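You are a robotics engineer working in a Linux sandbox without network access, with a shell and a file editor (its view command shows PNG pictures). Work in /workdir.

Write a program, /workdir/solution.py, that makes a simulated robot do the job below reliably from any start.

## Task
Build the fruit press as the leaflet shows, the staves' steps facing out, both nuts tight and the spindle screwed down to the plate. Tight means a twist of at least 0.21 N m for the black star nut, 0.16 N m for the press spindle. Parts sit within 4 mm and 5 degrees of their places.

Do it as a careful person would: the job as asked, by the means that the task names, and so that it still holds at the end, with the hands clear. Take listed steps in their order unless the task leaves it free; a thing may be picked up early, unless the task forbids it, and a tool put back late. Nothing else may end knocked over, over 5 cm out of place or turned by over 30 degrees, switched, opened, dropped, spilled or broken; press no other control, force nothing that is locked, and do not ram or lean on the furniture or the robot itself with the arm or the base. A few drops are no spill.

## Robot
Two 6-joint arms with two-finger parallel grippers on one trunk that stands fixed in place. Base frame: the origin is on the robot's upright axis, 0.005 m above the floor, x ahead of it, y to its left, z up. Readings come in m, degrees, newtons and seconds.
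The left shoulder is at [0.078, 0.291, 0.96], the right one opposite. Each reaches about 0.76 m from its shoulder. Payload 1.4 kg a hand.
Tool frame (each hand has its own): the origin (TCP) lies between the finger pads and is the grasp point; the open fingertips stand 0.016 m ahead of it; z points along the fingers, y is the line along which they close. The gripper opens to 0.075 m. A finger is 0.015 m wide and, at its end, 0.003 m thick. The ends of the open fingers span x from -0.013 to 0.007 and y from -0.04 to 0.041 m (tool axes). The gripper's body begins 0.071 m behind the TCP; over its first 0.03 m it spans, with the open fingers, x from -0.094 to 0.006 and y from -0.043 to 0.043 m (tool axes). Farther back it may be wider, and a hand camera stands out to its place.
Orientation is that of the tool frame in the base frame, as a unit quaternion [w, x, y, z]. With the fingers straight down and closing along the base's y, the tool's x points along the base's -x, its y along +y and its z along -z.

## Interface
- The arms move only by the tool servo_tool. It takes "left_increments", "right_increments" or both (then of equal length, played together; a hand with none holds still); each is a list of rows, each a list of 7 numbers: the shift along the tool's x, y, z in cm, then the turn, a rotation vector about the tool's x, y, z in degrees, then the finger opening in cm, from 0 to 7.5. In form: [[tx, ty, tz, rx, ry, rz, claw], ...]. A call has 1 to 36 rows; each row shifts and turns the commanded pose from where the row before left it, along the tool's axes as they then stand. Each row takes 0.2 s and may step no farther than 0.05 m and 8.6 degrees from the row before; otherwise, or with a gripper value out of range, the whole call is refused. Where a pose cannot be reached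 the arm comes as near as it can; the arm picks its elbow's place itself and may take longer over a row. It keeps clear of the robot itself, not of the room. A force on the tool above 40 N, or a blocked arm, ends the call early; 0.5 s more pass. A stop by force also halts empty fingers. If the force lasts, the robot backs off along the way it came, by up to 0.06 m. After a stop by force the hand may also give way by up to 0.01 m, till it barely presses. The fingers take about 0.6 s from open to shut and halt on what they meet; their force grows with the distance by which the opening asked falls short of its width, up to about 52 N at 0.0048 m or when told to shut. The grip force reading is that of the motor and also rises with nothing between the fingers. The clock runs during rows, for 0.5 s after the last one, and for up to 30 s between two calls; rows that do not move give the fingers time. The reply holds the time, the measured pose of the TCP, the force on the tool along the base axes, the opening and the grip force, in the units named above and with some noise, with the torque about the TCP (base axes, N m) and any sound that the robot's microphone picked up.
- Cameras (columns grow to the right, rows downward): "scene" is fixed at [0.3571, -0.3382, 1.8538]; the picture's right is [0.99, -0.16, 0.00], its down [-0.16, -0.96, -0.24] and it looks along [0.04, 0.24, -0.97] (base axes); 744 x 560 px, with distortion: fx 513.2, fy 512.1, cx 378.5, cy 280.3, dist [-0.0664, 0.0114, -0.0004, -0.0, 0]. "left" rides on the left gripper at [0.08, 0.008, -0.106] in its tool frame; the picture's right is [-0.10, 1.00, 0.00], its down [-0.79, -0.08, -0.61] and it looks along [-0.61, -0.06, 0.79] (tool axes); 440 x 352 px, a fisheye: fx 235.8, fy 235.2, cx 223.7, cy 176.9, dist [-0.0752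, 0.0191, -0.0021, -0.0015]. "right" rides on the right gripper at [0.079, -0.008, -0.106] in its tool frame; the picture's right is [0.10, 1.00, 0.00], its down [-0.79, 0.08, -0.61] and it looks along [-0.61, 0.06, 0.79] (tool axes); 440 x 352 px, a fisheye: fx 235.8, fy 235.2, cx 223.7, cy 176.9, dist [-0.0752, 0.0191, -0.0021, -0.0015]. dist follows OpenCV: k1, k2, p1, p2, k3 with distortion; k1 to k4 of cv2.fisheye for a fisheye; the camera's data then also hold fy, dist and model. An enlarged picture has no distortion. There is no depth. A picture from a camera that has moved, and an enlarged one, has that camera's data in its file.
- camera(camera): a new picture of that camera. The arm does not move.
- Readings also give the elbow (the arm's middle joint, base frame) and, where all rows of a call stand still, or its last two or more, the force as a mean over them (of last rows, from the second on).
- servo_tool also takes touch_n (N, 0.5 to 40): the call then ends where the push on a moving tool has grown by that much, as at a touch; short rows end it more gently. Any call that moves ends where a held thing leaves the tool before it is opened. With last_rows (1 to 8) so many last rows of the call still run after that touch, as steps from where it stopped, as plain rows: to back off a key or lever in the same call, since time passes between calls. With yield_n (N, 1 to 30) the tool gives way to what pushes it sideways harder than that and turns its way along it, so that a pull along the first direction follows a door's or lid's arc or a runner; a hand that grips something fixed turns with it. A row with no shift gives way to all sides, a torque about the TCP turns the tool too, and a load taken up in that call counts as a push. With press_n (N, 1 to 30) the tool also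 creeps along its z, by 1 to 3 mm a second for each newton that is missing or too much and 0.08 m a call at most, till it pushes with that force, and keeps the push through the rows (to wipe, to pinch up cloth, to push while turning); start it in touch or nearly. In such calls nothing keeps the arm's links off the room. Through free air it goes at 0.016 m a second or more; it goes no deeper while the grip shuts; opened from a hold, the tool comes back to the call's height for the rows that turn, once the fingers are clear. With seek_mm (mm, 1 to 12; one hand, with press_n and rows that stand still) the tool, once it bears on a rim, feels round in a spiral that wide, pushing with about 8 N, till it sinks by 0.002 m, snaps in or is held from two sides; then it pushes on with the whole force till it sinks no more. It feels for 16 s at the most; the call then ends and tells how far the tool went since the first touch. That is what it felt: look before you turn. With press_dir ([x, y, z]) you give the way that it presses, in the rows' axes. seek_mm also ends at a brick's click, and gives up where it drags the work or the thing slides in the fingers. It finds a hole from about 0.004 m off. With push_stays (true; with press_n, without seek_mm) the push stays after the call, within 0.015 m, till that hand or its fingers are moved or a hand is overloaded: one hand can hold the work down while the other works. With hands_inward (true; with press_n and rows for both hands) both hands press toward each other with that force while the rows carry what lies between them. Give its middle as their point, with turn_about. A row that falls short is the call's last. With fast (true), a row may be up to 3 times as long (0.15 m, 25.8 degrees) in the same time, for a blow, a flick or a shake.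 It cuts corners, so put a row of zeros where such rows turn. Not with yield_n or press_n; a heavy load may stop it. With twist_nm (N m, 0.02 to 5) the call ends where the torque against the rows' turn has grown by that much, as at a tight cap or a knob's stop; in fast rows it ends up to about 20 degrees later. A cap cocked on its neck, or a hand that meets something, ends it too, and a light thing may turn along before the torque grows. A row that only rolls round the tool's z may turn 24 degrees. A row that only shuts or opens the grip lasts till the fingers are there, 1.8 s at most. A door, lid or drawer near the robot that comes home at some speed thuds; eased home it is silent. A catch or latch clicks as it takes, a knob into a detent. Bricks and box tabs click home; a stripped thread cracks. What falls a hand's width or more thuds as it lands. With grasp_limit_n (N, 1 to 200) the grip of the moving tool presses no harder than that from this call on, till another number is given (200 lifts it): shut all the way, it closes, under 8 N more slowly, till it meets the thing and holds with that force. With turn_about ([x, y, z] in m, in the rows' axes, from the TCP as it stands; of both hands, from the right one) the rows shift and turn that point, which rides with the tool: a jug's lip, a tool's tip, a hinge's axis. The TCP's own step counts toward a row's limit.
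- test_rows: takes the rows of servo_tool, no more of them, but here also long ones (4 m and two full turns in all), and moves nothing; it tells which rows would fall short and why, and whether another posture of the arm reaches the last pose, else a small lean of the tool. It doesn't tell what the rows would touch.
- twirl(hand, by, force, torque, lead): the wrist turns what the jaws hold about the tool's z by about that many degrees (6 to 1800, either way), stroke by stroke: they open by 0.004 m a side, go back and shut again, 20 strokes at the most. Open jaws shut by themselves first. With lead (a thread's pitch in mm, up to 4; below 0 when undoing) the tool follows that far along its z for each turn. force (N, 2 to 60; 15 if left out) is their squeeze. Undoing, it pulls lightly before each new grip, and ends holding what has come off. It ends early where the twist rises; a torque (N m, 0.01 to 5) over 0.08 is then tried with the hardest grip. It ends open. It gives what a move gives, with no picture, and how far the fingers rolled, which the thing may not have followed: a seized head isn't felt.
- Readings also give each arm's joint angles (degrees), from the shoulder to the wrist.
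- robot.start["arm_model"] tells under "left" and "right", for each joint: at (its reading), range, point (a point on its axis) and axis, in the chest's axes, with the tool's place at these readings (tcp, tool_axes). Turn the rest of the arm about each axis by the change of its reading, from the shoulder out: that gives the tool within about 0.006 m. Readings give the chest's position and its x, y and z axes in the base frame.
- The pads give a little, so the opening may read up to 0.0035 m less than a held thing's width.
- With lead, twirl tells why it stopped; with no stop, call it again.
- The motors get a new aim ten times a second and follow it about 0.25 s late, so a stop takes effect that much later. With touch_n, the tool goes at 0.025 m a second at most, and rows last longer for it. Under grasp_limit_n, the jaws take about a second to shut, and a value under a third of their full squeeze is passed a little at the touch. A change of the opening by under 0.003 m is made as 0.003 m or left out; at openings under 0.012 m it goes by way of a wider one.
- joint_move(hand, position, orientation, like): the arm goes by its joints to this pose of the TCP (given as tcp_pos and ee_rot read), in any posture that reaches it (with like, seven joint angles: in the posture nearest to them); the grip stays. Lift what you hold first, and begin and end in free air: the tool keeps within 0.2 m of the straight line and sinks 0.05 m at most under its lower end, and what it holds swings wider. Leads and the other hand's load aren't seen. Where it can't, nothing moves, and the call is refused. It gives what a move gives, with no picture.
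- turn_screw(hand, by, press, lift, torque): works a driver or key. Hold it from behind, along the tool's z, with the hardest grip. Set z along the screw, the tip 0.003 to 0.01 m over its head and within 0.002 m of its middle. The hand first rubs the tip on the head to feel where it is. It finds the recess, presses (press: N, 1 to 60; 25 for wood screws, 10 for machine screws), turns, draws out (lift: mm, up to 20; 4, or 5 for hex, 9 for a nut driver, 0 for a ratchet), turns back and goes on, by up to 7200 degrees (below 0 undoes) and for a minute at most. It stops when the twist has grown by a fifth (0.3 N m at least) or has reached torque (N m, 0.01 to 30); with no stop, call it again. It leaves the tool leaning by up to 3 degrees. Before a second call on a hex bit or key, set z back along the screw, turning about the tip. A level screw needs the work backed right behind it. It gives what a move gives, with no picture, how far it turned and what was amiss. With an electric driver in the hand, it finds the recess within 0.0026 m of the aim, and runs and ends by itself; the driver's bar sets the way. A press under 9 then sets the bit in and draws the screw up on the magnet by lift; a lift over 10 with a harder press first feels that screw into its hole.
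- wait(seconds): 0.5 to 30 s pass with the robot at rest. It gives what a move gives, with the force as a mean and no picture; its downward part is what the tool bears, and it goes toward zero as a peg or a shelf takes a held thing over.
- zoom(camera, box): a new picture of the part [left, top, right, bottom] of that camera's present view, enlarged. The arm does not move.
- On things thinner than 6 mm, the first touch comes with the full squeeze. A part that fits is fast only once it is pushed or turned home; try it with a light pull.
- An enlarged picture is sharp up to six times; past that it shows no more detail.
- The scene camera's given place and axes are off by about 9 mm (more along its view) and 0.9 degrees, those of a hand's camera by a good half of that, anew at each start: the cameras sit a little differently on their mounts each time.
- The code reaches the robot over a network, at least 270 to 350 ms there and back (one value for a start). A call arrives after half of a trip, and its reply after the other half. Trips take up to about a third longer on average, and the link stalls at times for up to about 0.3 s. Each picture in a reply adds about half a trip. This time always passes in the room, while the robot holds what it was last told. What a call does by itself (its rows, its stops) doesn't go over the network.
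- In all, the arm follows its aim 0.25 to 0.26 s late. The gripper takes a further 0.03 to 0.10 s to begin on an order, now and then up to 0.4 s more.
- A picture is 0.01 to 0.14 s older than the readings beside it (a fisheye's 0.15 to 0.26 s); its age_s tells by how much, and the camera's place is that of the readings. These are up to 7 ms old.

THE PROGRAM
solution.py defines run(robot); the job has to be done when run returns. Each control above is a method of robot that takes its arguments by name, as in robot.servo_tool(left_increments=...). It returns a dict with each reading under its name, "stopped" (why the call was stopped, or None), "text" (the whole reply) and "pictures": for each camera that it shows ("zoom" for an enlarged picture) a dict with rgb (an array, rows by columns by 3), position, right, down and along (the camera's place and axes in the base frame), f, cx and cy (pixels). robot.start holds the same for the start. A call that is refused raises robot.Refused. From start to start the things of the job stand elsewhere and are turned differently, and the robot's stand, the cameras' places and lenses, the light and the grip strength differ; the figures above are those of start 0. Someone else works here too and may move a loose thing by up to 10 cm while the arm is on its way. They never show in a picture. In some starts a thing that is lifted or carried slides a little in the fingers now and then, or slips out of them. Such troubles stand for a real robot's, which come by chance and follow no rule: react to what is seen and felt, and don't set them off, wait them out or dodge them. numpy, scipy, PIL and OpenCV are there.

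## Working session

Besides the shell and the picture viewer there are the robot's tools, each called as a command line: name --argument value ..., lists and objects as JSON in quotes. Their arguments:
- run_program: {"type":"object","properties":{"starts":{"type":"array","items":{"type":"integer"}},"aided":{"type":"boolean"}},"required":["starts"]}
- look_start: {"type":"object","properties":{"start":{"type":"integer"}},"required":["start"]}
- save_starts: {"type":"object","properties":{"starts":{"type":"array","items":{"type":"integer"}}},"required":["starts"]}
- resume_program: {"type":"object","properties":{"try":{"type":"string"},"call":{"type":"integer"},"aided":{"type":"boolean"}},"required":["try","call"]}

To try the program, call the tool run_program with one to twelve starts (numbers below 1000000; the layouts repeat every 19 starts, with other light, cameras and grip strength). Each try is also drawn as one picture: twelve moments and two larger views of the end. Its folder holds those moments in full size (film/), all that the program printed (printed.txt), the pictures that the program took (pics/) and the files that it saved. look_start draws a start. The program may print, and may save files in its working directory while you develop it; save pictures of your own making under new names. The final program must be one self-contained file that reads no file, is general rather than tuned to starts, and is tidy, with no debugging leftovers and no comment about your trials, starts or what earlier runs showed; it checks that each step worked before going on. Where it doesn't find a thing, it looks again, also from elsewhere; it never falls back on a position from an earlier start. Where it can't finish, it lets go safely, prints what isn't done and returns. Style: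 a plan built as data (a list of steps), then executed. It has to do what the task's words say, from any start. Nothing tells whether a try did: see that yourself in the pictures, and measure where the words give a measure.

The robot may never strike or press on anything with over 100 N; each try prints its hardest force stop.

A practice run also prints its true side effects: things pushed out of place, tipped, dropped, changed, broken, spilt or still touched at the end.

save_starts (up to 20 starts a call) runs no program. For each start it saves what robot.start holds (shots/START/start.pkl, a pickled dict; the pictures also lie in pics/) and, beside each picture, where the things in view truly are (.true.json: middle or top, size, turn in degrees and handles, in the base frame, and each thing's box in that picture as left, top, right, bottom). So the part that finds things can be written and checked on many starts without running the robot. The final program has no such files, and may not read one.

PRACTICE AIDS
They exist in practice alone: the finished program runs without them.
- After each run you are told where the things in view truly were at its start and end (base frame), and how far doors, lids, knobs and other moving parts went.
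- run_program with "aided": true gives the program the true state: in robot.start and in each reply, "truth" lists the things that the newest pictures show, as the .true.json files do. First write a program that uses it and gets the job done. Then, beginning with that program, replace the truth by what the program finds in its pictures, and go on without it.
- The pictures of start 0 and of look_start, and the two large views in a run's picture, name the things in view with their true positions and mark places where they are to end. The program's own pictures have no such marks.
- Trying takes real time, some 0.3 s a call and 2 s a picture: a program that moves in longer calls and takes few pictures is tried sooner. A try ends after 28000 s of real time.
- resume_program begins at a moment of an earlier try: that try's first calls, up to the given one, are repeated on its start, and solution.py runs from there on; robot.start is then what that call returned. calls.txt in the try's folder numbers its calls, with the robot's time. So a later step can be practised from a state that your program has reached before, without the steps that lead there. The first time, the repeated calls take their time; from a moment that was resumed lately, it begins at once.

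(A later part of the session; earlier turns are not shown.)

```bash
cd /workdir && cat src/c_vision.py
```

```text
# ---------------------------------------------------------------- pictures and edge fitting

class Frame:
    """A pose that hangs on a parent frame (None: the robot's base frame); it may carry a mesh."""

    def __init__(self, local, parent=None, mesh=None):
        self.local, self.parent, self.mesh = local, parent, mesh

    @property
    def T(self):
        return self.local if self.parent is None else self.parent.T @ self.local

    def put(self, T, parent=None):
        self.parent, self.local = parent, T if parent is None else inv(parent.T) @ T

    def chain(self):
        return [self] + (self.parent.chain() if self.parent else [])


class Belief:
    """The joint covariance of the errors of some frames (shifts along and turns about their own axes)."""

    def __init__(self):
        self.slots, self.P = {}, np.zeros((0, 0))

    def loosen(self, frame, mm, degrees, axes=None, keep=1.0):
        """Add doubt about a frame, given in its own axes or in those of the pose `axes`."""
        if frame not in self.slots:
            self.slots[frame] = slice(len(self.P), len(self.P) + 6)
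            self.P = np.pad(self.P, (0, 6))
        slot = self.slots[frame]
        self.P[slot] *= keep
        self.P[:, slot] *= keep
        spread = np.r_[np.ones(3) * mm * MM, np.ones(3) * degrees * DEG]
        A = (np.eye(6) if axes is None else adjoint(inv(frame.T) @ axes)) * spread
        self.P[slot, slot] += A @ A.T
        return self

    def reset(self, frame, mm, degrees, axes=None):
        return self.loosen(frame, mm, degrees, axes, keep=0.0)

    def link(self, frame, other):
        """How the errors move `frame` against `other`, in the axes of `frame`."""
        A, back = np.zeros((6, len(self.P))), inv(frame.T)
        mine, theirs = set(frame.chain()), set(other.chain())
        for part in (mine ^ theirs) & self.slots.keys():
            A[:, self.slots[part]] = adjoint(back @ part.T) * (1 if part in mine else -1)
        return A

    def doubt(self, frame, other, point=(0, 0, 0)):
        """The deviation (m) of a point of `frame` against `other`."""
        A = (adjoint(inv(pose(point))) @ self.link(frame, other))[:3]
        return np.sqrt(np.trace(A @ self.P @ A.T))

    def move(self, step):
        for frame, slot in self.slots.items():
            if step[slot].any():
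                frame.local = frame.local @ pose(step[slot][:3], step[slot][3:])

    def draw(self, rng):
        spread, axes = np.linalg.eigh(self.P)
        return axes @ (np.sqrt(np.maximum(spread - 1e-12, 0)) * rng.normal(size=len(spread))) * (np.diag(self.P) > 0)

    def save(self):
        return self.P.copy(), [frame.local for frame in self.slots]

    def restore(self, saved):
        self.P = saved[0].copy()
        for frame, local in zip(self.slots, saved[1]):
            frame.local = local


def log_colours(rgb, gain=1, blur=0.7):
    """Brightness, red over green and green over blue, all as logarithms."""
    r, g, b = np.log(cv2.GaussianBlur(rgb * np.float32(gain), (0, 0), blur) / 150 + 0.08).transpose(2, 0, 1)
    return np.dstack([(r + g + b) / 3, r - g, g - b])


def white_balance(pixels):
    """The channel gains that bring the commonest green among the pixels, the table's, to its usual value."""
    pixels = pixels[::len(pixels) // 1500 + 1].astype(np.float32)
    r, g, b = np.log(pixels + 12).T
    green = (2 * g - r - b > 0.14) & (r < g + 0.02) & (r > g - 0.3) & (b < g + 0.02) & (g > 4.2)
    if green.sum() < 20:
        return None
    tone = np.c_[g / 0.3, (r - g) / 0.03, (g - b) / 0.04][green]
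    alike = np.abs(tone[:, None] - tone[::5]).max(2) < 1
    return np.float32([133, 152, 130]) / np.median(pixels[green][alike[:, alike.sum(0).argmax()]], 0)


def sample(image, uv):
    flat = uv.reshape(-1, 2).astype(np.float32)
    count = len(flat)
    flat = np.pad(flat, ((0, 256 - count % 256), (0, 0))).reshape(-1, 256, 2)
    out = cv2.remap(image, flat, None, cv2.INTER_LINEAR, borderMode=cv2.BORDER_REPLICATE)
    return out.reshape((-1,) + image.shape[2:])[:count].reshape(uv.shape[:-1] + image.shape[2:])


class View:
    """An enlarged (undistorted) picture and the frame of the camera that took it."""

    def __init__(self, picture, camera, gain):
        self.camera, self.rgb = camera, picture["rgb"]
        self.f, self.middle = picture["f"], np.array([picture["cx"], picture["cy"]]) - 0.5
        self.size = np.array(self.rgb.shape[1::-1])
        self.colour, self.blockers = log_colours(self.rgb, gain), []

    def pixels(self, local):
        return self.f * local[..., :2] / np.maximum(local[..., 2:], 1e-3) + self.middle

    def project(self, points):
        return self.pixels(apply(inv(self.camera.T), points))

    def inside(self, uv, border=0):
        return np.all((uv >= border) & (uv <= self.size - 1 - border), -1)

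    def rays(self, uv):
        return np.concatenate([(uv - self.middle) / self.f, np.ones(uv.shape[:-1] + (1,))], -1)

    def disc(self, body):
        """The direction to a body, the angle that it spans from there, and its depth."""
        centre = apply(inv(self.camera.T) @ body.T, body.mesh.centre)
        share = body.mesh.radius / norm(centre)
        return unit(centre), np.arcsin(share) if share < 1 else np.pi, centre[2]

    def shows(self, body):
        way, span, _ = self.disc(body)
        rays = unit(self.rays(self.size * np.array([(0.5, 0.5), (0, 0), (0, 1), (1, 0), (1, 1)])))
        return np.arccos(min(way @ rays[0], 1)) < span + np.arccos((rays @ rays[0]).min())

    def overlap(self, a, b):
        (way_a, span_a, _), (way_b, span_b, _) = self.disc(a), self.disc(b)
        return np.arccos(min(way_a @ way_b, 1)) < span_a + span_b

    def on_level(self, uv, height):
        T = self.camera.T
        d = self.rays(uv) @ T[:3, :3].T
        return T[:3, 3] + d * (height - T[2, 3]) / np.minimum(d[..., 2:], -1e-3)


class Rendering:
    """The bodies as a view should see them."""

    def __init__(self, view, bodies):
        self.view, self.placed = view, {}
        to_camera = inv(view.camera.T)
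        parts = [(np.zeros((0, 3, 3)), np.zeros((0, 3)), np.zeros(0, int), np.zeros(0, int))]
        for number, body in enumerate(bodies):
            mesh, T = body.mesh, to_camera @ body.T
            points, normals = apply(T, mesh.points), mesh.normals @ T[:3, :3].T
            corners = points[mesh.faces]
            front = (corners[:, 0] * normals).sum(1) < 0
            self.placed[body] = number, T, front
            shown = front & (corners[..., 2].max(1) > 0.002)
            parts.append((corners[shown], normals[shown], mesh.material[shown], np.full(shown.sum(), number)))
        corners, self.normals, self.material, self.owner = (np.concatenate(p) for p in zip(*parts))
        self.offset = (corners[:, 0] * self.normals).sum(1)
        grazed = self.offset > -0.45 * norm(corners[:, 0], axis=1)
        self.material = np.where(grazed & np.isin(self.material, (BLACK, GREY)), GLOSS, self.material)
        self.rims = np.cross(corners, np.roll(corners, -1, 1))
        uv, behind = view.pixels(corners), 1e6 * (corners[..., 2:].min(1) < 0.002)
        self.low, self.high = uv.min(1) - behind, uv.max(1) + behind
        self.material, self.owner = np.r_[self.material, UNKNOWN], np.r_[self.owner, -1]
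        self.normals, self.offset = np.vstack([self.normals, np.zeros(3)]), np.r_[self.offset, 1]

    def cast(self, uv):
        """The nearest triangle (-1 for none) and its depth under each pixel."""
        order = np.argsort(uv[:, 0])
        first = np.searchsorted(uv[order, 0], self.low[:, 0])
        count = np.searchsorted(uv[order, 0], self.high[:, 0]) - first
        t = np.repeat(np.arange(len(first)), count)
        p = order[np.arange(len(t)) + np.repeat(first - np.cumsum(count) + count, count)]
        near = (uv[p, 1] >= self.low[t, 1]) & (uv[p, 1] <= self.high[t, 1])
        t, p = t[near], p[near]
        rays = self.view.rays(uv)
        hit = (np.einsum("nij,nj->ni", self.rims[t], rays[p]) <= 0).all(1)
        t, p = t[hit], p[hit]
        z = self.offset[t] / np.minimum((rays[p] * self.normals[t]).sum(1), -1e-9)
        far_first = np.argsort(-z)
        face, depth = np.full(len(uv), -1), np.full(len(uv), np.inf)
        face[p[far_first]], depth[p[far_first]] = t[far_first], z[far_first]
        return face, depth

    def edges(self, body, most=350):
        """Visible edge points of a body: place and direction in its frame, and the material on each side."""
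        mesh, view = body.mesh, self.view
        number, T, front = self.placed[body]
        facing = front[mesh.sides].sum(1)
        ends = mesh.points[mesh.edges[(facing == 1) | (mesh.crease & (facing == 2))]]
        seen = apply(T, ends.reshape(-1, 3)).reshape(-1, 2, 3)
        length = np.minimum(norm(np.diff(view.pixels(seen), axis=1)[:, 0], axis=1), 600) * (seen[..., 2].min(1) > 0.01)
        total = np.r_[0, np.cumsum(length)]
        along = np.arange(1.5, total[-1], max(3.0, total[-1] / 6000))
        k = np.searchsorted(total, along) - 1
        way = ends[k, 1] - ends[k, 0]
        points = ends[k, 0] + way * ((along - total[k]) / length[k])[:, None]
        keep = np.flatnonzero(view.inside(view.pixels(apply(T, points)), 4))
        keep = keep[::len(keep) // (3 * most) + 1]
        points, way = points[keep], unit(way[keep])
        local, uv, across = edge_pixels(view, T, points, way)
        face, depth = self.cast(np.vstack([uv, uv - 1.6 * across, uv + 1.6 * across]))
        (_, a, b), (z, za, zb) = face.reshape(3, -1), np.minimum(depth, 9).reshape(3, -1)
        flat = (same_stuff(self.material[a], self.material[b]) & ((self.normals[a] * self.normals[b]).sum(1) > 0.93)
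                & (np.abs(za - zb) < 0.004))
        fold = ((self.normals[b] - self.normals[a])[:, :2] * across).sum(1)
        on_both = np.all([np.abs((local * self.normals[s]).sum(1) - self.offset[s]) < 0.001 for s in (a, b)], 0)
        hued = np.isin(self.material[[a, b]], (TABLE, WOOD, RED)).all(0) & (self.material[a] != self.material[b])
        groove = on_both & (fold < -0.3) & ~hued
        keep = np.flatnonzero((z > local[:, 2] - 0.0008) & ~flat & ~groove
                              & ((self.owner[a] == number) | (self.owner[b] == number)))
        keep = keep[np.linspace(0, len(keep) - 1, min(most, len(keep))).astype(int)]
        return points[keep], way[keep], self.material[a[keep]], self.material[b[keep]]


def edge_pixels(view, T, points, way):
    local = apply(T, points)
    uv = view.pixels(local)
    d = unit(view.pixels(local + 1e-4 * way @ T[:3, :3].T) - uv)
    return local, uv, np.c_[-d[:, 1], d[:, 0]]


# Ranges of the three log colours for each material, as seen next to the table's green.
LOOKS = np.array([
    [(-9, 9), (-9, 9), (-9, 9)],
    [(-1.0, 0.4), (-0.16, -0.085), (0.10, 0.20)],
    [(-1.5, 0.4), (0.10, 0.28), (0.17, 0.44)],
    [(-2.1, 0.1), (0.40, 1.50), (-0.07, 0.20)],
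    [(-2.8, -0.42), (-0.11, 0.06), (-0.09, 0.09)],
    [(-0.7, 0.7), (-0.16, 0.16), (-0.06, 0.19)],
    [(-0.85, 0.7), (-0.05, 0.05), (-0.04, 0.09)],
    [(-1.2, 0.5), (0.00, 0.25), (0.38, 1.50)],
    [(-2.2, -0.15), (-0.05, 0.04), (-0.18, 0.01)],
    [(-2.8, 0.7), (-0.11, 0.12), (-0.14, 0.14)],
], np.float32)
SOFTNESS = np.float32([0.2, 0.035, 0.05])


def same_stuff(a, b):
    return (a == b) | ((np.maximum(a, b) == GLOSS) & np.isin(np.minimum(a, b), (BLACK, GREY)))


def likeness(colour, material):
    """How much colours look like a material, from 0 to 1."""
    low, high = LOOKS[material, :, 0], LOOKS[material, :, 1]
    off = (np.maximum(low - colour, 0) + np.maximum(colour - high, 0)) / SOFTNESS
    return np.exp(-0.5 * (off * off).sum(-1))


class Edges:
    """A body's edge points in one view, and the picture's edges that each might be."""

    def __init__(self, rendering, body, reach, most):
        self.view, self.body = rendering.view, body
        self.points, self.way, a, b = rendering.edges(body, most)
        _, self.uv, self.across = edge_pixels(self.view, self.to_camera(), self.points, self.way)
        steps = np.arange(-reach - 3, reach + 4)
        line = sample(self.view.colour, self.uv[:, None] + steps[:, None] * self.across[:, None])
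        plain = same_stuff(a, b)
        dark = np.isin([a, b], (BLACK, GREY, GLOSS, STEEL, WHITE)).any(0)
        gain = np.where((plain | dark)[:, None], np.float32([1, 1.5, 1]), np.float32([0.25, 2, 1]))
        level = np.exp(line[..., :1])
        slope = np.dstack([(level[:, 4:-2] - level[:, 2:-4]) / level.mean(1, keepdims=True), line[:, 4:-2, 1:] - line[:, 2:-4, 1:]])
        strength = norm(slope * gain[:, None], axis=2)
        fits = []
        for side, own, other in ((line[:, :-6], a, b), (line[:, 6:], b, a)):
            unknown = (own == UNKNOWN)[:, None]
            like = likeness(side, np.where(own == UNKNOWN, other, own)[:, None])
            fits.append(np.where(unknown, 1 - 0.7 * like, 0.08 + 0.92 * like))
        left, mid, right = strength[:, :-2], strength[:, 1:-1], strength[:, 2:]
        score = (mid >= left) * (mid > right) * mid ** 2 / (mid ** 2 + np.where(plain, 0.1, 0.16)[:, None] ** 2)
        score = score * (fits[0] * fits[1])[:, 1:-1]
        place = steps[4:-4] + 0.5 * (right - left) / np.maximum(2 * mid - left - right, 1e-6)
        best = np.argsort(-score, 1)[:, :4]
        self.score, self.place = np.take_along_axis(score, best, 1), np.take_along_axis(place, best, 1)
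        self.worth = np.where(plain, 0.35, 1.0)

    def to_camera(self):
        return inv(self.view.camera.T) @ self.body.T

    def match(self, spread):
        """For each point: its place in the camera's frame, the pixels to go and how sure that is."""
        local = apply(self.to_camera(), self.points)
        gap = self.place - ((self.view.pixels(local) - self.uv) * self.across).sum(1)[:, None]
        weight = self.score * np.exp(-0.5 * np.minimum((gap / spread) ** 2, 60))
        total = weight.sum(1)
        return local, (weight * gap).sum(1) / (total + 1e-20), total / (total + 0.12)

    def agreement(self, spread):
        return (self.match(spread)[2] * self.worth).sum(), self.worth.sum()

    def jacobian(self, local):
        """Pixels that each point moves across its edge for a small move of the body."""
        push = np.c_[self.across, -(self.across * local[:, :2]).sum(1) / local[:, 2]] * self.view.f / local[:, 2:]
        push = push @ self.to_camera()[:3, :3]
        return np.c_[push, np.cross(self.points, push)]


Fit = namedtuple("Fit", "quality count")
GOOD_FIT, POOR_FIT = 0.62, 0.42


def fit(belief, views, bodies, scenery=(), reach=0.006, most=300, guess=0.0):
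    """Update the belief till the bodies' edges, which may be `reach` off, lie on those of the pictures.

    Gives for each body the share of its visible edges that were found, and how many are visible.
    """
    moved, found = np.zeros(len(belief.P)) + guess, []
    belief.move(moved)
    for width in [reach / 2.2 ** k for k in range(8) if reach / 2.2 ** k > 0.0012] + [0.0005]:
        found = []
        for view in views:
            shown = [body for body in bodies if view.shows(body)]
            everything = dict.fromkeys([*bodies, *scenery, *view.blockers])
            rendering = shown and Rendering(view, [b for b in everything if any(view.overlap(b, s) for s in shown)])
            for body in shown:
                scale = view.f / max(view.disc(body)[2], 0.08)
                pixels = float(np.clip(width * scale, 2, 45))
                edges = Edges(rendering, body, int(1.3 * pixels) + 3, most if width < 0.003 else most // 2)
                if len(edges.points) > 5:
                    found.append((edges, pixels, 0.0003 * scale))
        if not found:
            break
        A = np.vstack([belief.link(edges.body, edges.view.camera) for edges, _, _ in found])
        PA = belief.P @ A.T
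        S, H, g = A @ PA, np.zeros((len(A), len(A))), np.zeros(len(A))
        for shrink in (0.7, 0.6, 0.5, 0.45, 0.4):
            for k, (edges, pixels, rough) in zip(range(0, len(A), 6), found):
                spread = max(pixels * shrink, 0.9)
                local, gap, sure = edges.match(spread)
                J = edges.jacobian(local)
                weight = sure * edges.worth / ((spread ** 2 + rough ** 2) * (2 + len(gap) / 40))
                H[k:k + 6, k:k + 6], g[k:k + 6] = J.T @ (J * weight[:, None]), J.T @ (weight * gap)
            gain = PA @ inv(np.eye(len(A)) + H @ S)
            step = gain @ (g + H @ A @ moved) - moved
            belief.move(step)
            moved += step
    else:
        P = belief.P - gain @ H @ PA.T
        belief.P = (P + P.T) / 2
    DEBUG_FIT(views, found)  # DEV
    sums = {b: np.sum([e.agreement(max(1.5, r)) for e, _, r in found if e.body is b] + [(0, 1e-9)], 0) for b in bodies}
    return {body: Fit(hits / count, count) for body, (hits, count) in sums.items()}


def best_fit(belief, views, bodies, scenery, reach, tries):
    """Fit from several first guesses till one agrees well; the belief stays as it was if none does."""
    rng, before = np.random.default_rng(0), belief.save()
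    best = 0.0, before
    for attempt in range(tries):
        result = fit(belief, views, bodies, scenery, reach, guess=belief.draw(rng) if attempt else 0.0)
        quality = min((f.quality for f in result.values() if f.count > 15), default=0.0)
        LOG("   fit", len(views), *[(round(f.quality, 2).item(), int(f.count)) for f in result.values()])  # DEV
        if quality > best[0]:
            best = quality, belief.save()
        belief.restore(before)
        if best[0] > GOOD_FIT - 0.02 * attempt:
            break
    if best[0] > POOR_FIT:
        belief.restore(best[1])
    return best[0]


class Eye:
    """One of the robot's cameras."""

    def __init__(self, robot, name, frame):
        picture = robot.start["pictures"][name]
        self.robot, self.name, self.frame = robot, name, frame
        self.size = np.array(picture["rgb"].shape[1::-1])
        self.focal = np.array([picture["f"], picture.get("fy", picture["f"])])
        self.middle = np.array([picture["cx"], picture["cy"]])
        self.fisheye, self.bend = picture.get("model") == "fisheye", picture.get("dist", (0, 0))[:2]
        w, h = self.size // 6
        gain = white_balance(cv2.blur(picture["rgb"], (4, 4))[h:-h, w:-w].reshape(-1, 3))
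        self.gain = np.ones(3) if gain is None else gain

    def pixels(self, local):
        off = norm(local[..., :2], axis=-1, keepdims=True) + 1e-9
        angle = np.minimum(np.arctan2(off, local[..., 2:]), 1.4 if self.fisheye else 1.0)
        r = angle if self.fisheye else np.tan(angle)
        return local[..., :2] / off * r * (1 + self.bend[0] * r ** 2 + self.bend[1] * r ** 4) * self.focal + self.middle

    def faces(self, point):
        """Whether a point is well in a hand camera's picture, and not behind the fingers."""
        u, v = self.pixels(apply(inv(self.frame.T), point)) / self.size
        return 0.2 < u < 0.8 and 0.14 < v < 0.47

    def zoom(self, low, high):
        box = [int(v) for v in (*low, *high)]
        return View(self.robot.zoom(camera=self.name, box=box)["pictures"]["zoom"], self.frame, self.gain)

    def tiles(self, points):
        """Enlarged views that together show the points, as far as they are in sight."""
        uv = self.pixels(apply(inv(self.frame.T), points))
        limit = self.size * (1, 0.6 if self.fisheye else 1)
        uv = uv[np.all((uv > 0) & (uv < limit), 1)]
        if len(uv) < 10:
            return []
        low, span = uv.min(0), np.maximum(np.ptp(uv, axis=0), 40)
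        count = np.ceil(span / 230)
        return [self.zoom(np.maximum(low + span * k / count - 22, 0), np.minimum(low + span * (k + 1) / count + 22, self.size))
                for k in grid(*map(np.arange, count))]

    def at(self, points, margin=0.01):
        """An enlarged view of the points, or None if they are out of sight."""
        local = apply(inv(self.frame.T), points)
        uv = self.pixels(local)
        uv = uv[np.all((uv > 0) & (uv < self.size), 1)]
        if len(uv) < 0.25 * len(local):
            return None
        half = np.ptp(uv, axis=0) / 2 + margin * self.focal / norm(local.mean(0))
        half = np.maximum(half, max(self.size[0] / 12, 0.7 * half.max()))
        centre = (uv.min(0) + uv.max(0)) / 2
        return self.zoom(np.maximum(centre - half, 0), np.minimum(centre + half, self.size))


def camera_pose(picture):
    u, _, v = np.linalg.svd(np.array([picture["right"], picture["down"], picture["along"]]).T)
    return pose(picture["position"], u @ v)
```

```bash
cd /workdir && cat src/d_kin.py src/e_arm.py
```

```text
# ---------------------------------------------------------------- kinematics, in the frame of an arm's shoulder

SHOULDER = {"left": np.array([0.06, 0.3, 0.957]), "right": np.array([0.06, -0.3, 0.957])}
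READING_ROOT = {hand: pose([*place[:2], 0.96]) for hand, place in SHOULDER.items()}
MIRROR = {"left": np.array([-1, 1, 1, 1, -1, -1]), "right": np.ones(6)}
READING_ZERO = np.array([0, 0, 0, 0, 90, 0]) * DEG
JOINT_RANGE = np.array([[-140, -85, 20, -89, -89, -119], [140, 115, 172, 89, 89, 119]]) * DEG
OFFSET, UPPER, FORE, FORE_BEND, WRIST = 0.02, 0.264, 0.25225, 13.76 * DEG, 0.074
TCP = np.array([0.044, 0, 0.1663])
JOINT_AXES = (2, 1, 1, 1, 0, 2)
JOINT_PLACES = np.array([0 * Z, OFFSET * X, UPPER * Z, FORE * rot(-FORE_BEND * Y)[:, 2], WRIST * Z, 0 * Z])


def links(q):
    """The poses of the six links and of the tool."""
    T, out = np.eye(4), []
    for axis, place, angle in zip(JOINT_AXES, JOINT_PLACES, np.moveaxis(q, -1, 0)):
        T = T @ poses(place, axis_turn(axis, angle))
        out.append(T)
    return np.array(out + [T @ pose(TCP)])


def forward(q):
    return links(q)[-1]


def jacobian(chain, point):
    """How a point that rides on the tool shifts and turns with each joint."""
    axes = chain[range(6), :3, JOINT_AXES]
    return np.c_[np.cross(axes, point - chain[:6, :3, 3]), axes].T


def inverse(T):
    """Joint angles for tool poses; a pose out of reach gives a straight elbow, which is out of range."""
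    R = T[..., :3, :3]
    centre = T[..., :3, 3] - R @ TCP
    yaw = bearing(centre)
    R = axis_turn(2, -yaw) @ R
    total = np.arctan2(R[..., 0, 2], R[..., 2, 2]) % (2 * np.pi)
    swing = -np.arcsin(np.clip(R[..., 1, 2], -1, 1))
    roll = np.arctan2(R[..., 1, 0], R[..., 1, 1])
    out = norm(centre[..., :2], axis=-1) - OFFSET - WRIST * np.sin(total)
    up = centre[..., 2] - WRIST * np.cos(total)
    bend = np.arccos(np.clip((out ** 2 + up ** 2 - UPPER ** 2 - FORE ** 2) / (2 * UPPER * FORE), -1, 1))
    shoulder = np.arctan2(out, up) - np.arctan2(FORE * np.sin(bend), UPPER + FORE * np.cos(bend))
    elbow = bend + FORE_BEND
    return np.stack([yaw, shoulder, elbow, total - shoulder - elbow, swing, roll], -1)


def awkwardness(q):
    """A cost that grows toward the joints' ends, and is infinite where too little room is left to steer."""
    room = np.minimum(q - JOINT_RANGE[0], JOINT_RANGE[1] - q) / DEG
    cost = (np.maximum(1 - room / [30, 30, 30, 20, 45, 25], 0) ** 2 * [1, 1, 4, 1, 3, 1]).sum(-1)
    return np.where((room > [3, 3, 4, 4, 10, 4]).all(-1), cost, np.inf)


def weight_torque(q):
    chain = links(q)
    masses = ((1, 1.3, JOINT_PLACES[2] / 2), (2, 1.0, JOINT_PLACES[3] / 2), (3, 0.45, JOINT_PLACES[4] / 2),
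              (5, 1.15, (0.007, 0, 0.066)))
    return sum(-9.81 * mass * jacobian(chain, apply(chain[k], at))[2] * (np.arange(6) <= k) for k, mass, at in masses)


def read_pose(reading, hand):
    w, x, y, z = reading[hand + "_ee_rot"]
    return pose(reading[hand + "_tcp_pos"], Rotation.from_quat([x, y, z, w]).as_matrix())


def read_joints(reading, hand):
    """The motors' angles, sharpened with the finer readings of the tool's and the elbow's places."""
    q = (np.delete(reading[hand + "_joint angles"], 2) * DEG - READING_ZERO) * MIRROR[hand]
    chain, T = READING_ROOT[hand] @ links(q), read_pose(reading, hand)
    tool, elbow = chain[6, :3, 3], chain[2, :3, 3]
    J = np.vstack([jacobian(chain, tool), jacobian(chain, elbow)[:3] * (np.arange(6) < 2), np.eye(6)])
    miss = np.r_[T[:3, 3] - tool, rotvec(T[:3, :3] @ chain[6, :3, :3].T), reading[hand + "_elbow"] - elbow, np.zeros(6)]
    weight = 1 / np.repeat([0.1, 0.9, 0.3, 0.6, 0.6], 3)
    return q + np.linalg.lstsq(J * weight[:, None], miss * weight, rcond=None)[0]


# ---------------------------------------------------------------- an arm with soft, sticky joints

STIFFNESS = np.array([80, 80, 80, 10, 10, 10])
TRAIL = np.array([0.3, 0.3, 0.3, 0.75, 0.75, 0.75])
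FRICTION = np.array([0.55, 1.5, 0.95, 1.25, 1.3, 0.85]) * DEG
JERK = np.array([0.12, 0.3, 0.35, 0.14, 0.12, 0.12]) * DEG
SAG = np.array([0, 0.035, 0.035, 0.22, 0.2, 0]) * DEG
JOINT_SETS = np.array(list(itertools.product((0, 1), repeat=6))[1:])
WIDE_OPEN = 0.075


class Trouble(Exception):
    """A step did not work out."""


class Stopped(Trouble):
    """The robot ended a move early."""


class Blocked(Trouble):
    """There is no free way to a posture."""


def finger_mesh(side):
    return Mesh([loft([[(x0, side * a, z), (x1, side * a, z), (x1, side * b, z), (x0, side * b, z)]
                       for z, x0, x1, a, b in FINGER], BLACK)])


def arm_balls():
    """Balls that cover an arm with some room to spare: link, finger side, x, y, z and radius."""
    balls = []
    for z in (14.8, 10, 4, -3, -11, -20, -31, -43, -55):
        x0, x1, inner, outer = (np.interp(-z, -FINGER[:, 0], FINGER[:, k]) for k in range(1, 5))
        r = (outer - inner) / 2
        for x, side in grid(np.linspace(x0 + r, x1 - r, int((x1 - x0) / (5 + 1.5 * r)) + 1), (-1, 1)):
            balls.append((6, side, x, side * (inner + r), z, r + max(-z, 0) / 20))
    balls += [(6, 0, x, y, -78, 21) for x, y in grid((-80, -56, -32, -9), (-30, -10, 10, 30))]
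    balls += [(6, 0, -44, 0, z, 39) for z in (-110, -145, -180)]
    balls += [(6, 0, x, 0, -115, 16) for x in (10, 35, 60)] + [(6, 0, 88, y, -115, 26) for y in (-7, 7)]
    balls += [(3, 0, 0, 0, 0, 52), (3, 0, -55, 0, 74, 50), (3, 0, -45, 0, 30, 45)]
    balls += [(2, 0, -60, 0, z, 55) for z in range(50, 251, 50)] + [(2, 0, -15, 0, 0, 70)]
    balls += [(1, 0, 0, 0, z, 45) for z in (170, 220)]
    balls = np.array(balls)
    return balls[:, 0].astype(int), balls[:, 1], balls[:, 2:5] * MM, balls[:, 5] * MM


BALL_LINK, BALL_SIDE, BALL_PLACE, BALL_RADIUS = arm_balls()
FINGER_MESHES = [finger_mesh(side) for side in (-1, 1)]
GRIPPER_MESH = Mesh([box(-95, 8, -50, 50, -92, -59, UNKNOWN), column([(33, -200), (33, -92)], UNKNOWN, 10, (-44, 0)),
                     box(-15, 105, -20, 20, -132, -109, UNKNOWN)])
LINK_MESHES = [Mesh([solid]) for solid in (
    column([(52, -65), (52, 45)], UNKNOWN, 10), box(-38, 38, -48, 48, -35, 300, UNKNOWN),
    box(-100, -15, -42, 42, -30, 280, UNKNOWN), box(-90, 38, -40, 40, -38, 108, UNKNOWN))] + [None, None]


class Arm:
    """Where an arm truly is, as far as the cameras have shown, and how to bring it somewhere in spite of friction."""

    def __init__(self, robot, hand, belief):
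        self.robot, self.hand, self.belief = robot, hand, belief
        self.root = link = Frame(pose(SHOULDER[hand], -0.8 * DEG * Y))
        belief.loosen(link, (9, 9, 4), (0.3, 0.4, 0.3))
        self.links = []
        for axis, doubt, mesh in zip(JOINT_AXES, (0.7, 0.4, 0.4, 2.5, 1.8, 2.2), LINK_MESHES):
            link = Frame(pose(), Frame(pose(), link), mesh)
            belief.loosen(link, 0, doubt * np.eye(3)[axis])
            self.links.append(link)
        self.flange = Frame(pose(TCP), link)
        self.tool = Frame(pose(), self.flange, GRIPPER_MESH)
        self.fingers = [Frame(pose(), self.tool, mesh) for mesh in FINGER_MESHES]
        self.bodies = [*self.links[:4], self.tool, *self.fingers]
        mount = inv(read_pose(robot.start, hand)) @ camera_pose(robot.start["pictures"][hand])
        self.eye = Eye(robot, hand, Frame(mount, self.tool))
        belief.loosen(self.flange, 1, 0.3).loosen(self.eye.frame, 5, 0.5)
        self.q = self.aim = read_joints(robot.start, hand)
        self.opening = self.width = min(robot.start[hand + "_width"], WIDE_OPEN)
        self.lag, self.kick = np.array([FRICTION, FRICTION]), np.zeros((2, 6))
        self.held = None
        self.note(robot.start)

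    def give(self):
        torque = STIFFNESS * (self.aim - self.q) - weight_torque(self.q)
        return -0.17 * DEG * np.tanh(torque / 0.3) - SAG * torque

    def note(self, reading):
        q = read_joints(reading, self.hand)
        keep = np.exp(-norm(q - self.q) / (40 * DEG) - 0.02)
        self.q, self.width, self.torque = q, reading[self.hand + "_width"], np.array(reading[self.hand + "_torque"])
        for link, axis, place, angle in zip(self.links, JOINT_AXES, JOINT_PLACES, q + self.give()):
            link.parent.local = poses(place, axis_turn(axis, angle))
        for finger, side in zip(self.fingers, (-1, 1)):
            finger.local = pose(side * self.width / 2 * Y)
        play, fresh = keep * twist(self.tool.local), np.sqrt(1 - keep ** 2)
        self.tool.local = pose(play[:3], play[3:])
        self.belief.loosen(self.tool, 0.7 * fresh, 0.15 * fresh, keep=keep)

    def offsets(self):
        return self.give() + [rotvec(link.local[:3, :3])[axis] for link, axis in zip(self.links, JOINT_AXES)]

    def solve(self, T):
        """The joint readings at which the tool truly has these poses."""
        return inverse(inv(self.root.T) @ T @ (inv(self.flange.local) @ pose(TCP))) - self.offsets()

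    def toward(self, T):
        """As solve, but exact for poses near the present one."""
        return self.q + self.solve(T) - self.solve(self.tool.T)

    def chain(self, q):
        chain = self.root.T @ links(q + self.offsets())
        chain[6] = chain[5] @ self.flange.local
        return chain

    def balls(self, chain, opening):
        T = np.moveaxis(chain[BALL_LINK], 0, -3)
        places = BALL_PLACE + np.multiply.outer(opening, BALL_SIDE[:, None] * Y / 2)
        return np.einsum("...ij,...j->...i", T[..., :3, :3], places) + T[..., :3, 3]

    def strain(self, force, point, q):
        """How far the motors' aims must lead for the tool to exert a force at one of its points."""
        chain = self.chain(q)
        return force @ jacobian(chain, apply(chain[6], point))[:3] / STIFFNESS

    def burden(self, q):
        if self.held is None:
            return np.zeros(6)
        return self.strain(9.81 * self.held.kind.mass * Z, apply(self.held.local, self.held.mesh.centre), q)

    def send(self, aims, **options):
        rows = []
        for aim in np.clip(aims, *JOINT_RANGE):
            step = twist(inv(forward(self.aim)) @ forward(aim))
            count = int(max(norm(step[:3]) / 0.046, norm(step[3:]) / (8 * DEG))) + 1
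            way = forward(np.linspace(self.aim, aim, count + 1))
            for A, B in zip(way, way[1:]):
                rows.append([*(twist(inv(A) @ B) / np.repeat([0.01, DEG], 3)).tolist(), float(self.opening * 100)])
            self.aim = aim
        for k in range(0, len(rows), 36):
            reading = self.robot.servo_tool(**{self.hand + "_increments": rows[k:k + 36]}, **options)
            self.note(reading)
            if reading["stopped"] or "out of reach" in reading["text"]:
                self.regain()
                if reading["stopped"] or np.abs(aim - self.q).max() > 8 * DEG:
                    raise Stopped(reading["stopped"] or f"the {self.hand} arm fell short of its way")
                return

    def regain(self):
        """Set the motors' aim to where the arm stands: it drifts over many rows, and is unknown after a stop."""
        self.aim = self.q + self.burden(self.q)
        T = READING_ROOT[self.hand] @ forward(self.aim)
        with contextlib.suppress(self.robot.Refused):
            self.note(self.robot.joint_move(
                hand=self.hand, position=T[:3, 3].tolist(), orientation=np.roll(Rotation.from_matrix(T[:3, :3]).as_quat(), 1).tolist(),
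                like=np.insert((self.aim * MIRROR[self.hand] + READING_ZERO) / DEG, 2, 0).tolist()))

    def follow(self, path, learn=True, extra=0.0, **options):
        """Go along joint angles, one set a row, leading each joint by its friction; then ease off."""
        path = np.vstack([self.q, path])
        speed = np.diff(path, axis=0)
        way = np.clip(speed / (0.04 * DEG), -1, 1)
        burden = np.linspace(self.burden(path[0]), self.burden(path[-1]), len(speed))
        aims = path[1:] + way * np.where(way > 0, *self.lag) + burden + extra
        self.send([*(aims + TRAIL * speed), aims[-1], aims[-1], path[-1] + burden[-1]], **options)
        if learn:
            steady = (np.abs(way[-3:].mean(0)) > 0.99) & (np.abs(speed[-3:].sum(0)) > 0.3 * DEG)
            short = np.clip((path[-1] - self.q) * way[-1] * steady, -DEG, DEG)
            self.lag[(way[-1] < 0).astype(int), range(6)] += 0.45 * short
            self.lag = np.clip(self.lag, 0.3 * FRICTION, 2 * FRICTION)

    def travel(self, waypoints):
        path = [self.q]
        for goal in waypoints:
            start = path[-1]
            way = forward(np.linspace(start, goal, 5))
            steps = np.array([twist(inv(A) @ B) for A, B in zip(way, way[1:])])
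            count = int(max(norm(steps[:, :3], axis=1).sum() / 0.03, norm(steps[:, 3:], axis=1).sum() / (5.2 * DEG))) + 3
            t = np.linspace(0, 1, count)[1:, None]
            path += list(start + (goal - start) * t * t * (3 - 2 * t))
        self.follow(path[1:])
        self.regain()

    def glide(self, T, step=0.006, learn=True, circle=0.0):
        """Move the tool along a straight line, or in level circles round that line."""
        start = self.tool.T
        move = twist(inv(start) @ T)
        t = np.linspace(0, 1, int(max(norm(move[:3]) / step, norm(move[3:]) / (2 * DEG), 28 * (circle > 0))) + 2)[1:]
        way = np.array([start @ pose(k * move[:3], k * move[3:]) for k in (np.minimum(3 * t, 1) if circle else t)])
        aside = axis_turn(2, 5 * np.pi * t)[:, 0] * circle * np.minimum(1.6 * np.sin(np.pi * t), 1)[:, None]
        self.follow(self.toward(shifted(way, aside)), learn)

    def lift(self, height=0.04):
        self.glide(shifted(self.tool.T, height * Z))

    def nudge(self, change):
        """Turn joints by small angles; the smallest are made by a short pulse, which jerks less than a steady pull."""
        start, way, size = self.q, np.sign(change), np.abs(change)
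        slot, small = ((way < 0).astype(int), range(6)), size < 0.5 * DEG
        rest = start + change + self.burden(start)
        pull = rest + way * self.lag[slot] * ~small
        pulse = pull + way * (1.45 * self.lag[slot] + self.kick[slot] + size) * small
        self.send([pull] * (0 if small.all() else 3) + [pulse, rest])
        short = np.clip(size - (self.q - start) * way, -0.7 * DEG, 0.7 * DEG)
        LOG("    nudge", change / DEG, (self.q - start) / DEG)  # DEV
        stuck = short > 0.7 * size
        self.kick[slot] = np.clip(self.kick[slot] + (short + 0.08 * DEG * stuck) * small, -0.6 * FRICTION, 0.9 * DEG)
        self.lag[slot] = np.clip(self.lag[slot] + 0.45 * short * ~small, 0.3 * FRICTION, 2 * FRICTION)

    def swing(self, point):
        """How a point of the tool moves for each metre that the shoulder alone lifts it."""
        way = jacobian(self.chain(self.q), apply(self.tool.T, point))[:3, 1]
        return way / way[2], np.eye(6)[1] / way[2]

    def miss(self, T, point):
        now = self.tool.T
        return np.r_[apply(T, point) - apply(now, point), rotvec(T[:3, :3] @ now[:3, :3].T)]

    def settle(self, T, weight, point=(0, 0, 0), tries=8):
        """Bring the tool to a pose, judged at one of its points, with the joints that move most finely."""
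        for left in range(tries, -1, -1):
            miss = weight @ self.miss(T, point)
            LOG("   settle", self.miss(T, point) / np.repeat([MM, DEG], 3), norm(miss))  # DEV
            if norm(miss) < 1 + 0.06 * (tries - left) or not left:
                return norm(miss)
            J = weight @ jacobian(self.chain(self.q), apply(self.tool.T, point))
            used = J * JOINT_SETS[:, None]
            changes = np.linalg.solve(used.transpose(0, 2, 1) @ used + np.eye(6) / (12 * DEG) ** 2, (miss @ used)[..., None])[..., 0]
            rest = norm(changes @ J.T - miss, axis=1)
            roughness = JOINT_SETS @ (norm(J, axis=0) * JERK) ** 2
            self.nudge(changes[np.argmin(roughness + rest ** 2 + 1e3 * np.maximum(rest - 0.75, 0))])

    def grip(self, opening, squeeze=200):
        self.opening = float(np.clip(opening, 0, WIDE_OPEN))
        self.send([self.aim] * 2, grasp_limit_n=squeeze)

    def relax(self):
        self.send([self.q + self.burden(self.q)])


class Shadow:
    """The room that an arm takes now and in some postures to come, as an obstacle."""

    def __init__(self, arm, margin=0.015, postures=()):
        balls = arm.balls(arm.chain(np.array([arm.q, *postures])), arm.width)
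        self.centres, self.radii = balls.reshape(-1, 3), np.tile(BALL_RADIUS, len(balls)) + margin
        if arm.held:
            self.centres = np.vstack([self.centres, arm.held.skin()])
            self.radii = np.r_[self.radii, np.full(len(arm.held.kind.skin), margin)]

    def distance(self, points, within):
        reach = within[:, None] + self.radii.max()
        near = np.all((points > self.centres.min(0) - reach) & (points < self.centres.max(0) + reach), 1)
        distance = within.copy()
        distance[near] = (cdist(points[near], self.centres) - self.radii).min(1)
        return distance


def tolerance(mm, degrees, axes=np.eye(3)):
    """Weights under which a shift of `mm` along one of the axes (columns), or a turn of `degrees`, counts as one."""
    weight = np.diag(1 / np.r_[np.ones(3) * mm * MM, np.ones(3) * degrees * DEG])
    weight[:3, :3] = weight[:3, :3] @ inv(axes)
    return weight
```

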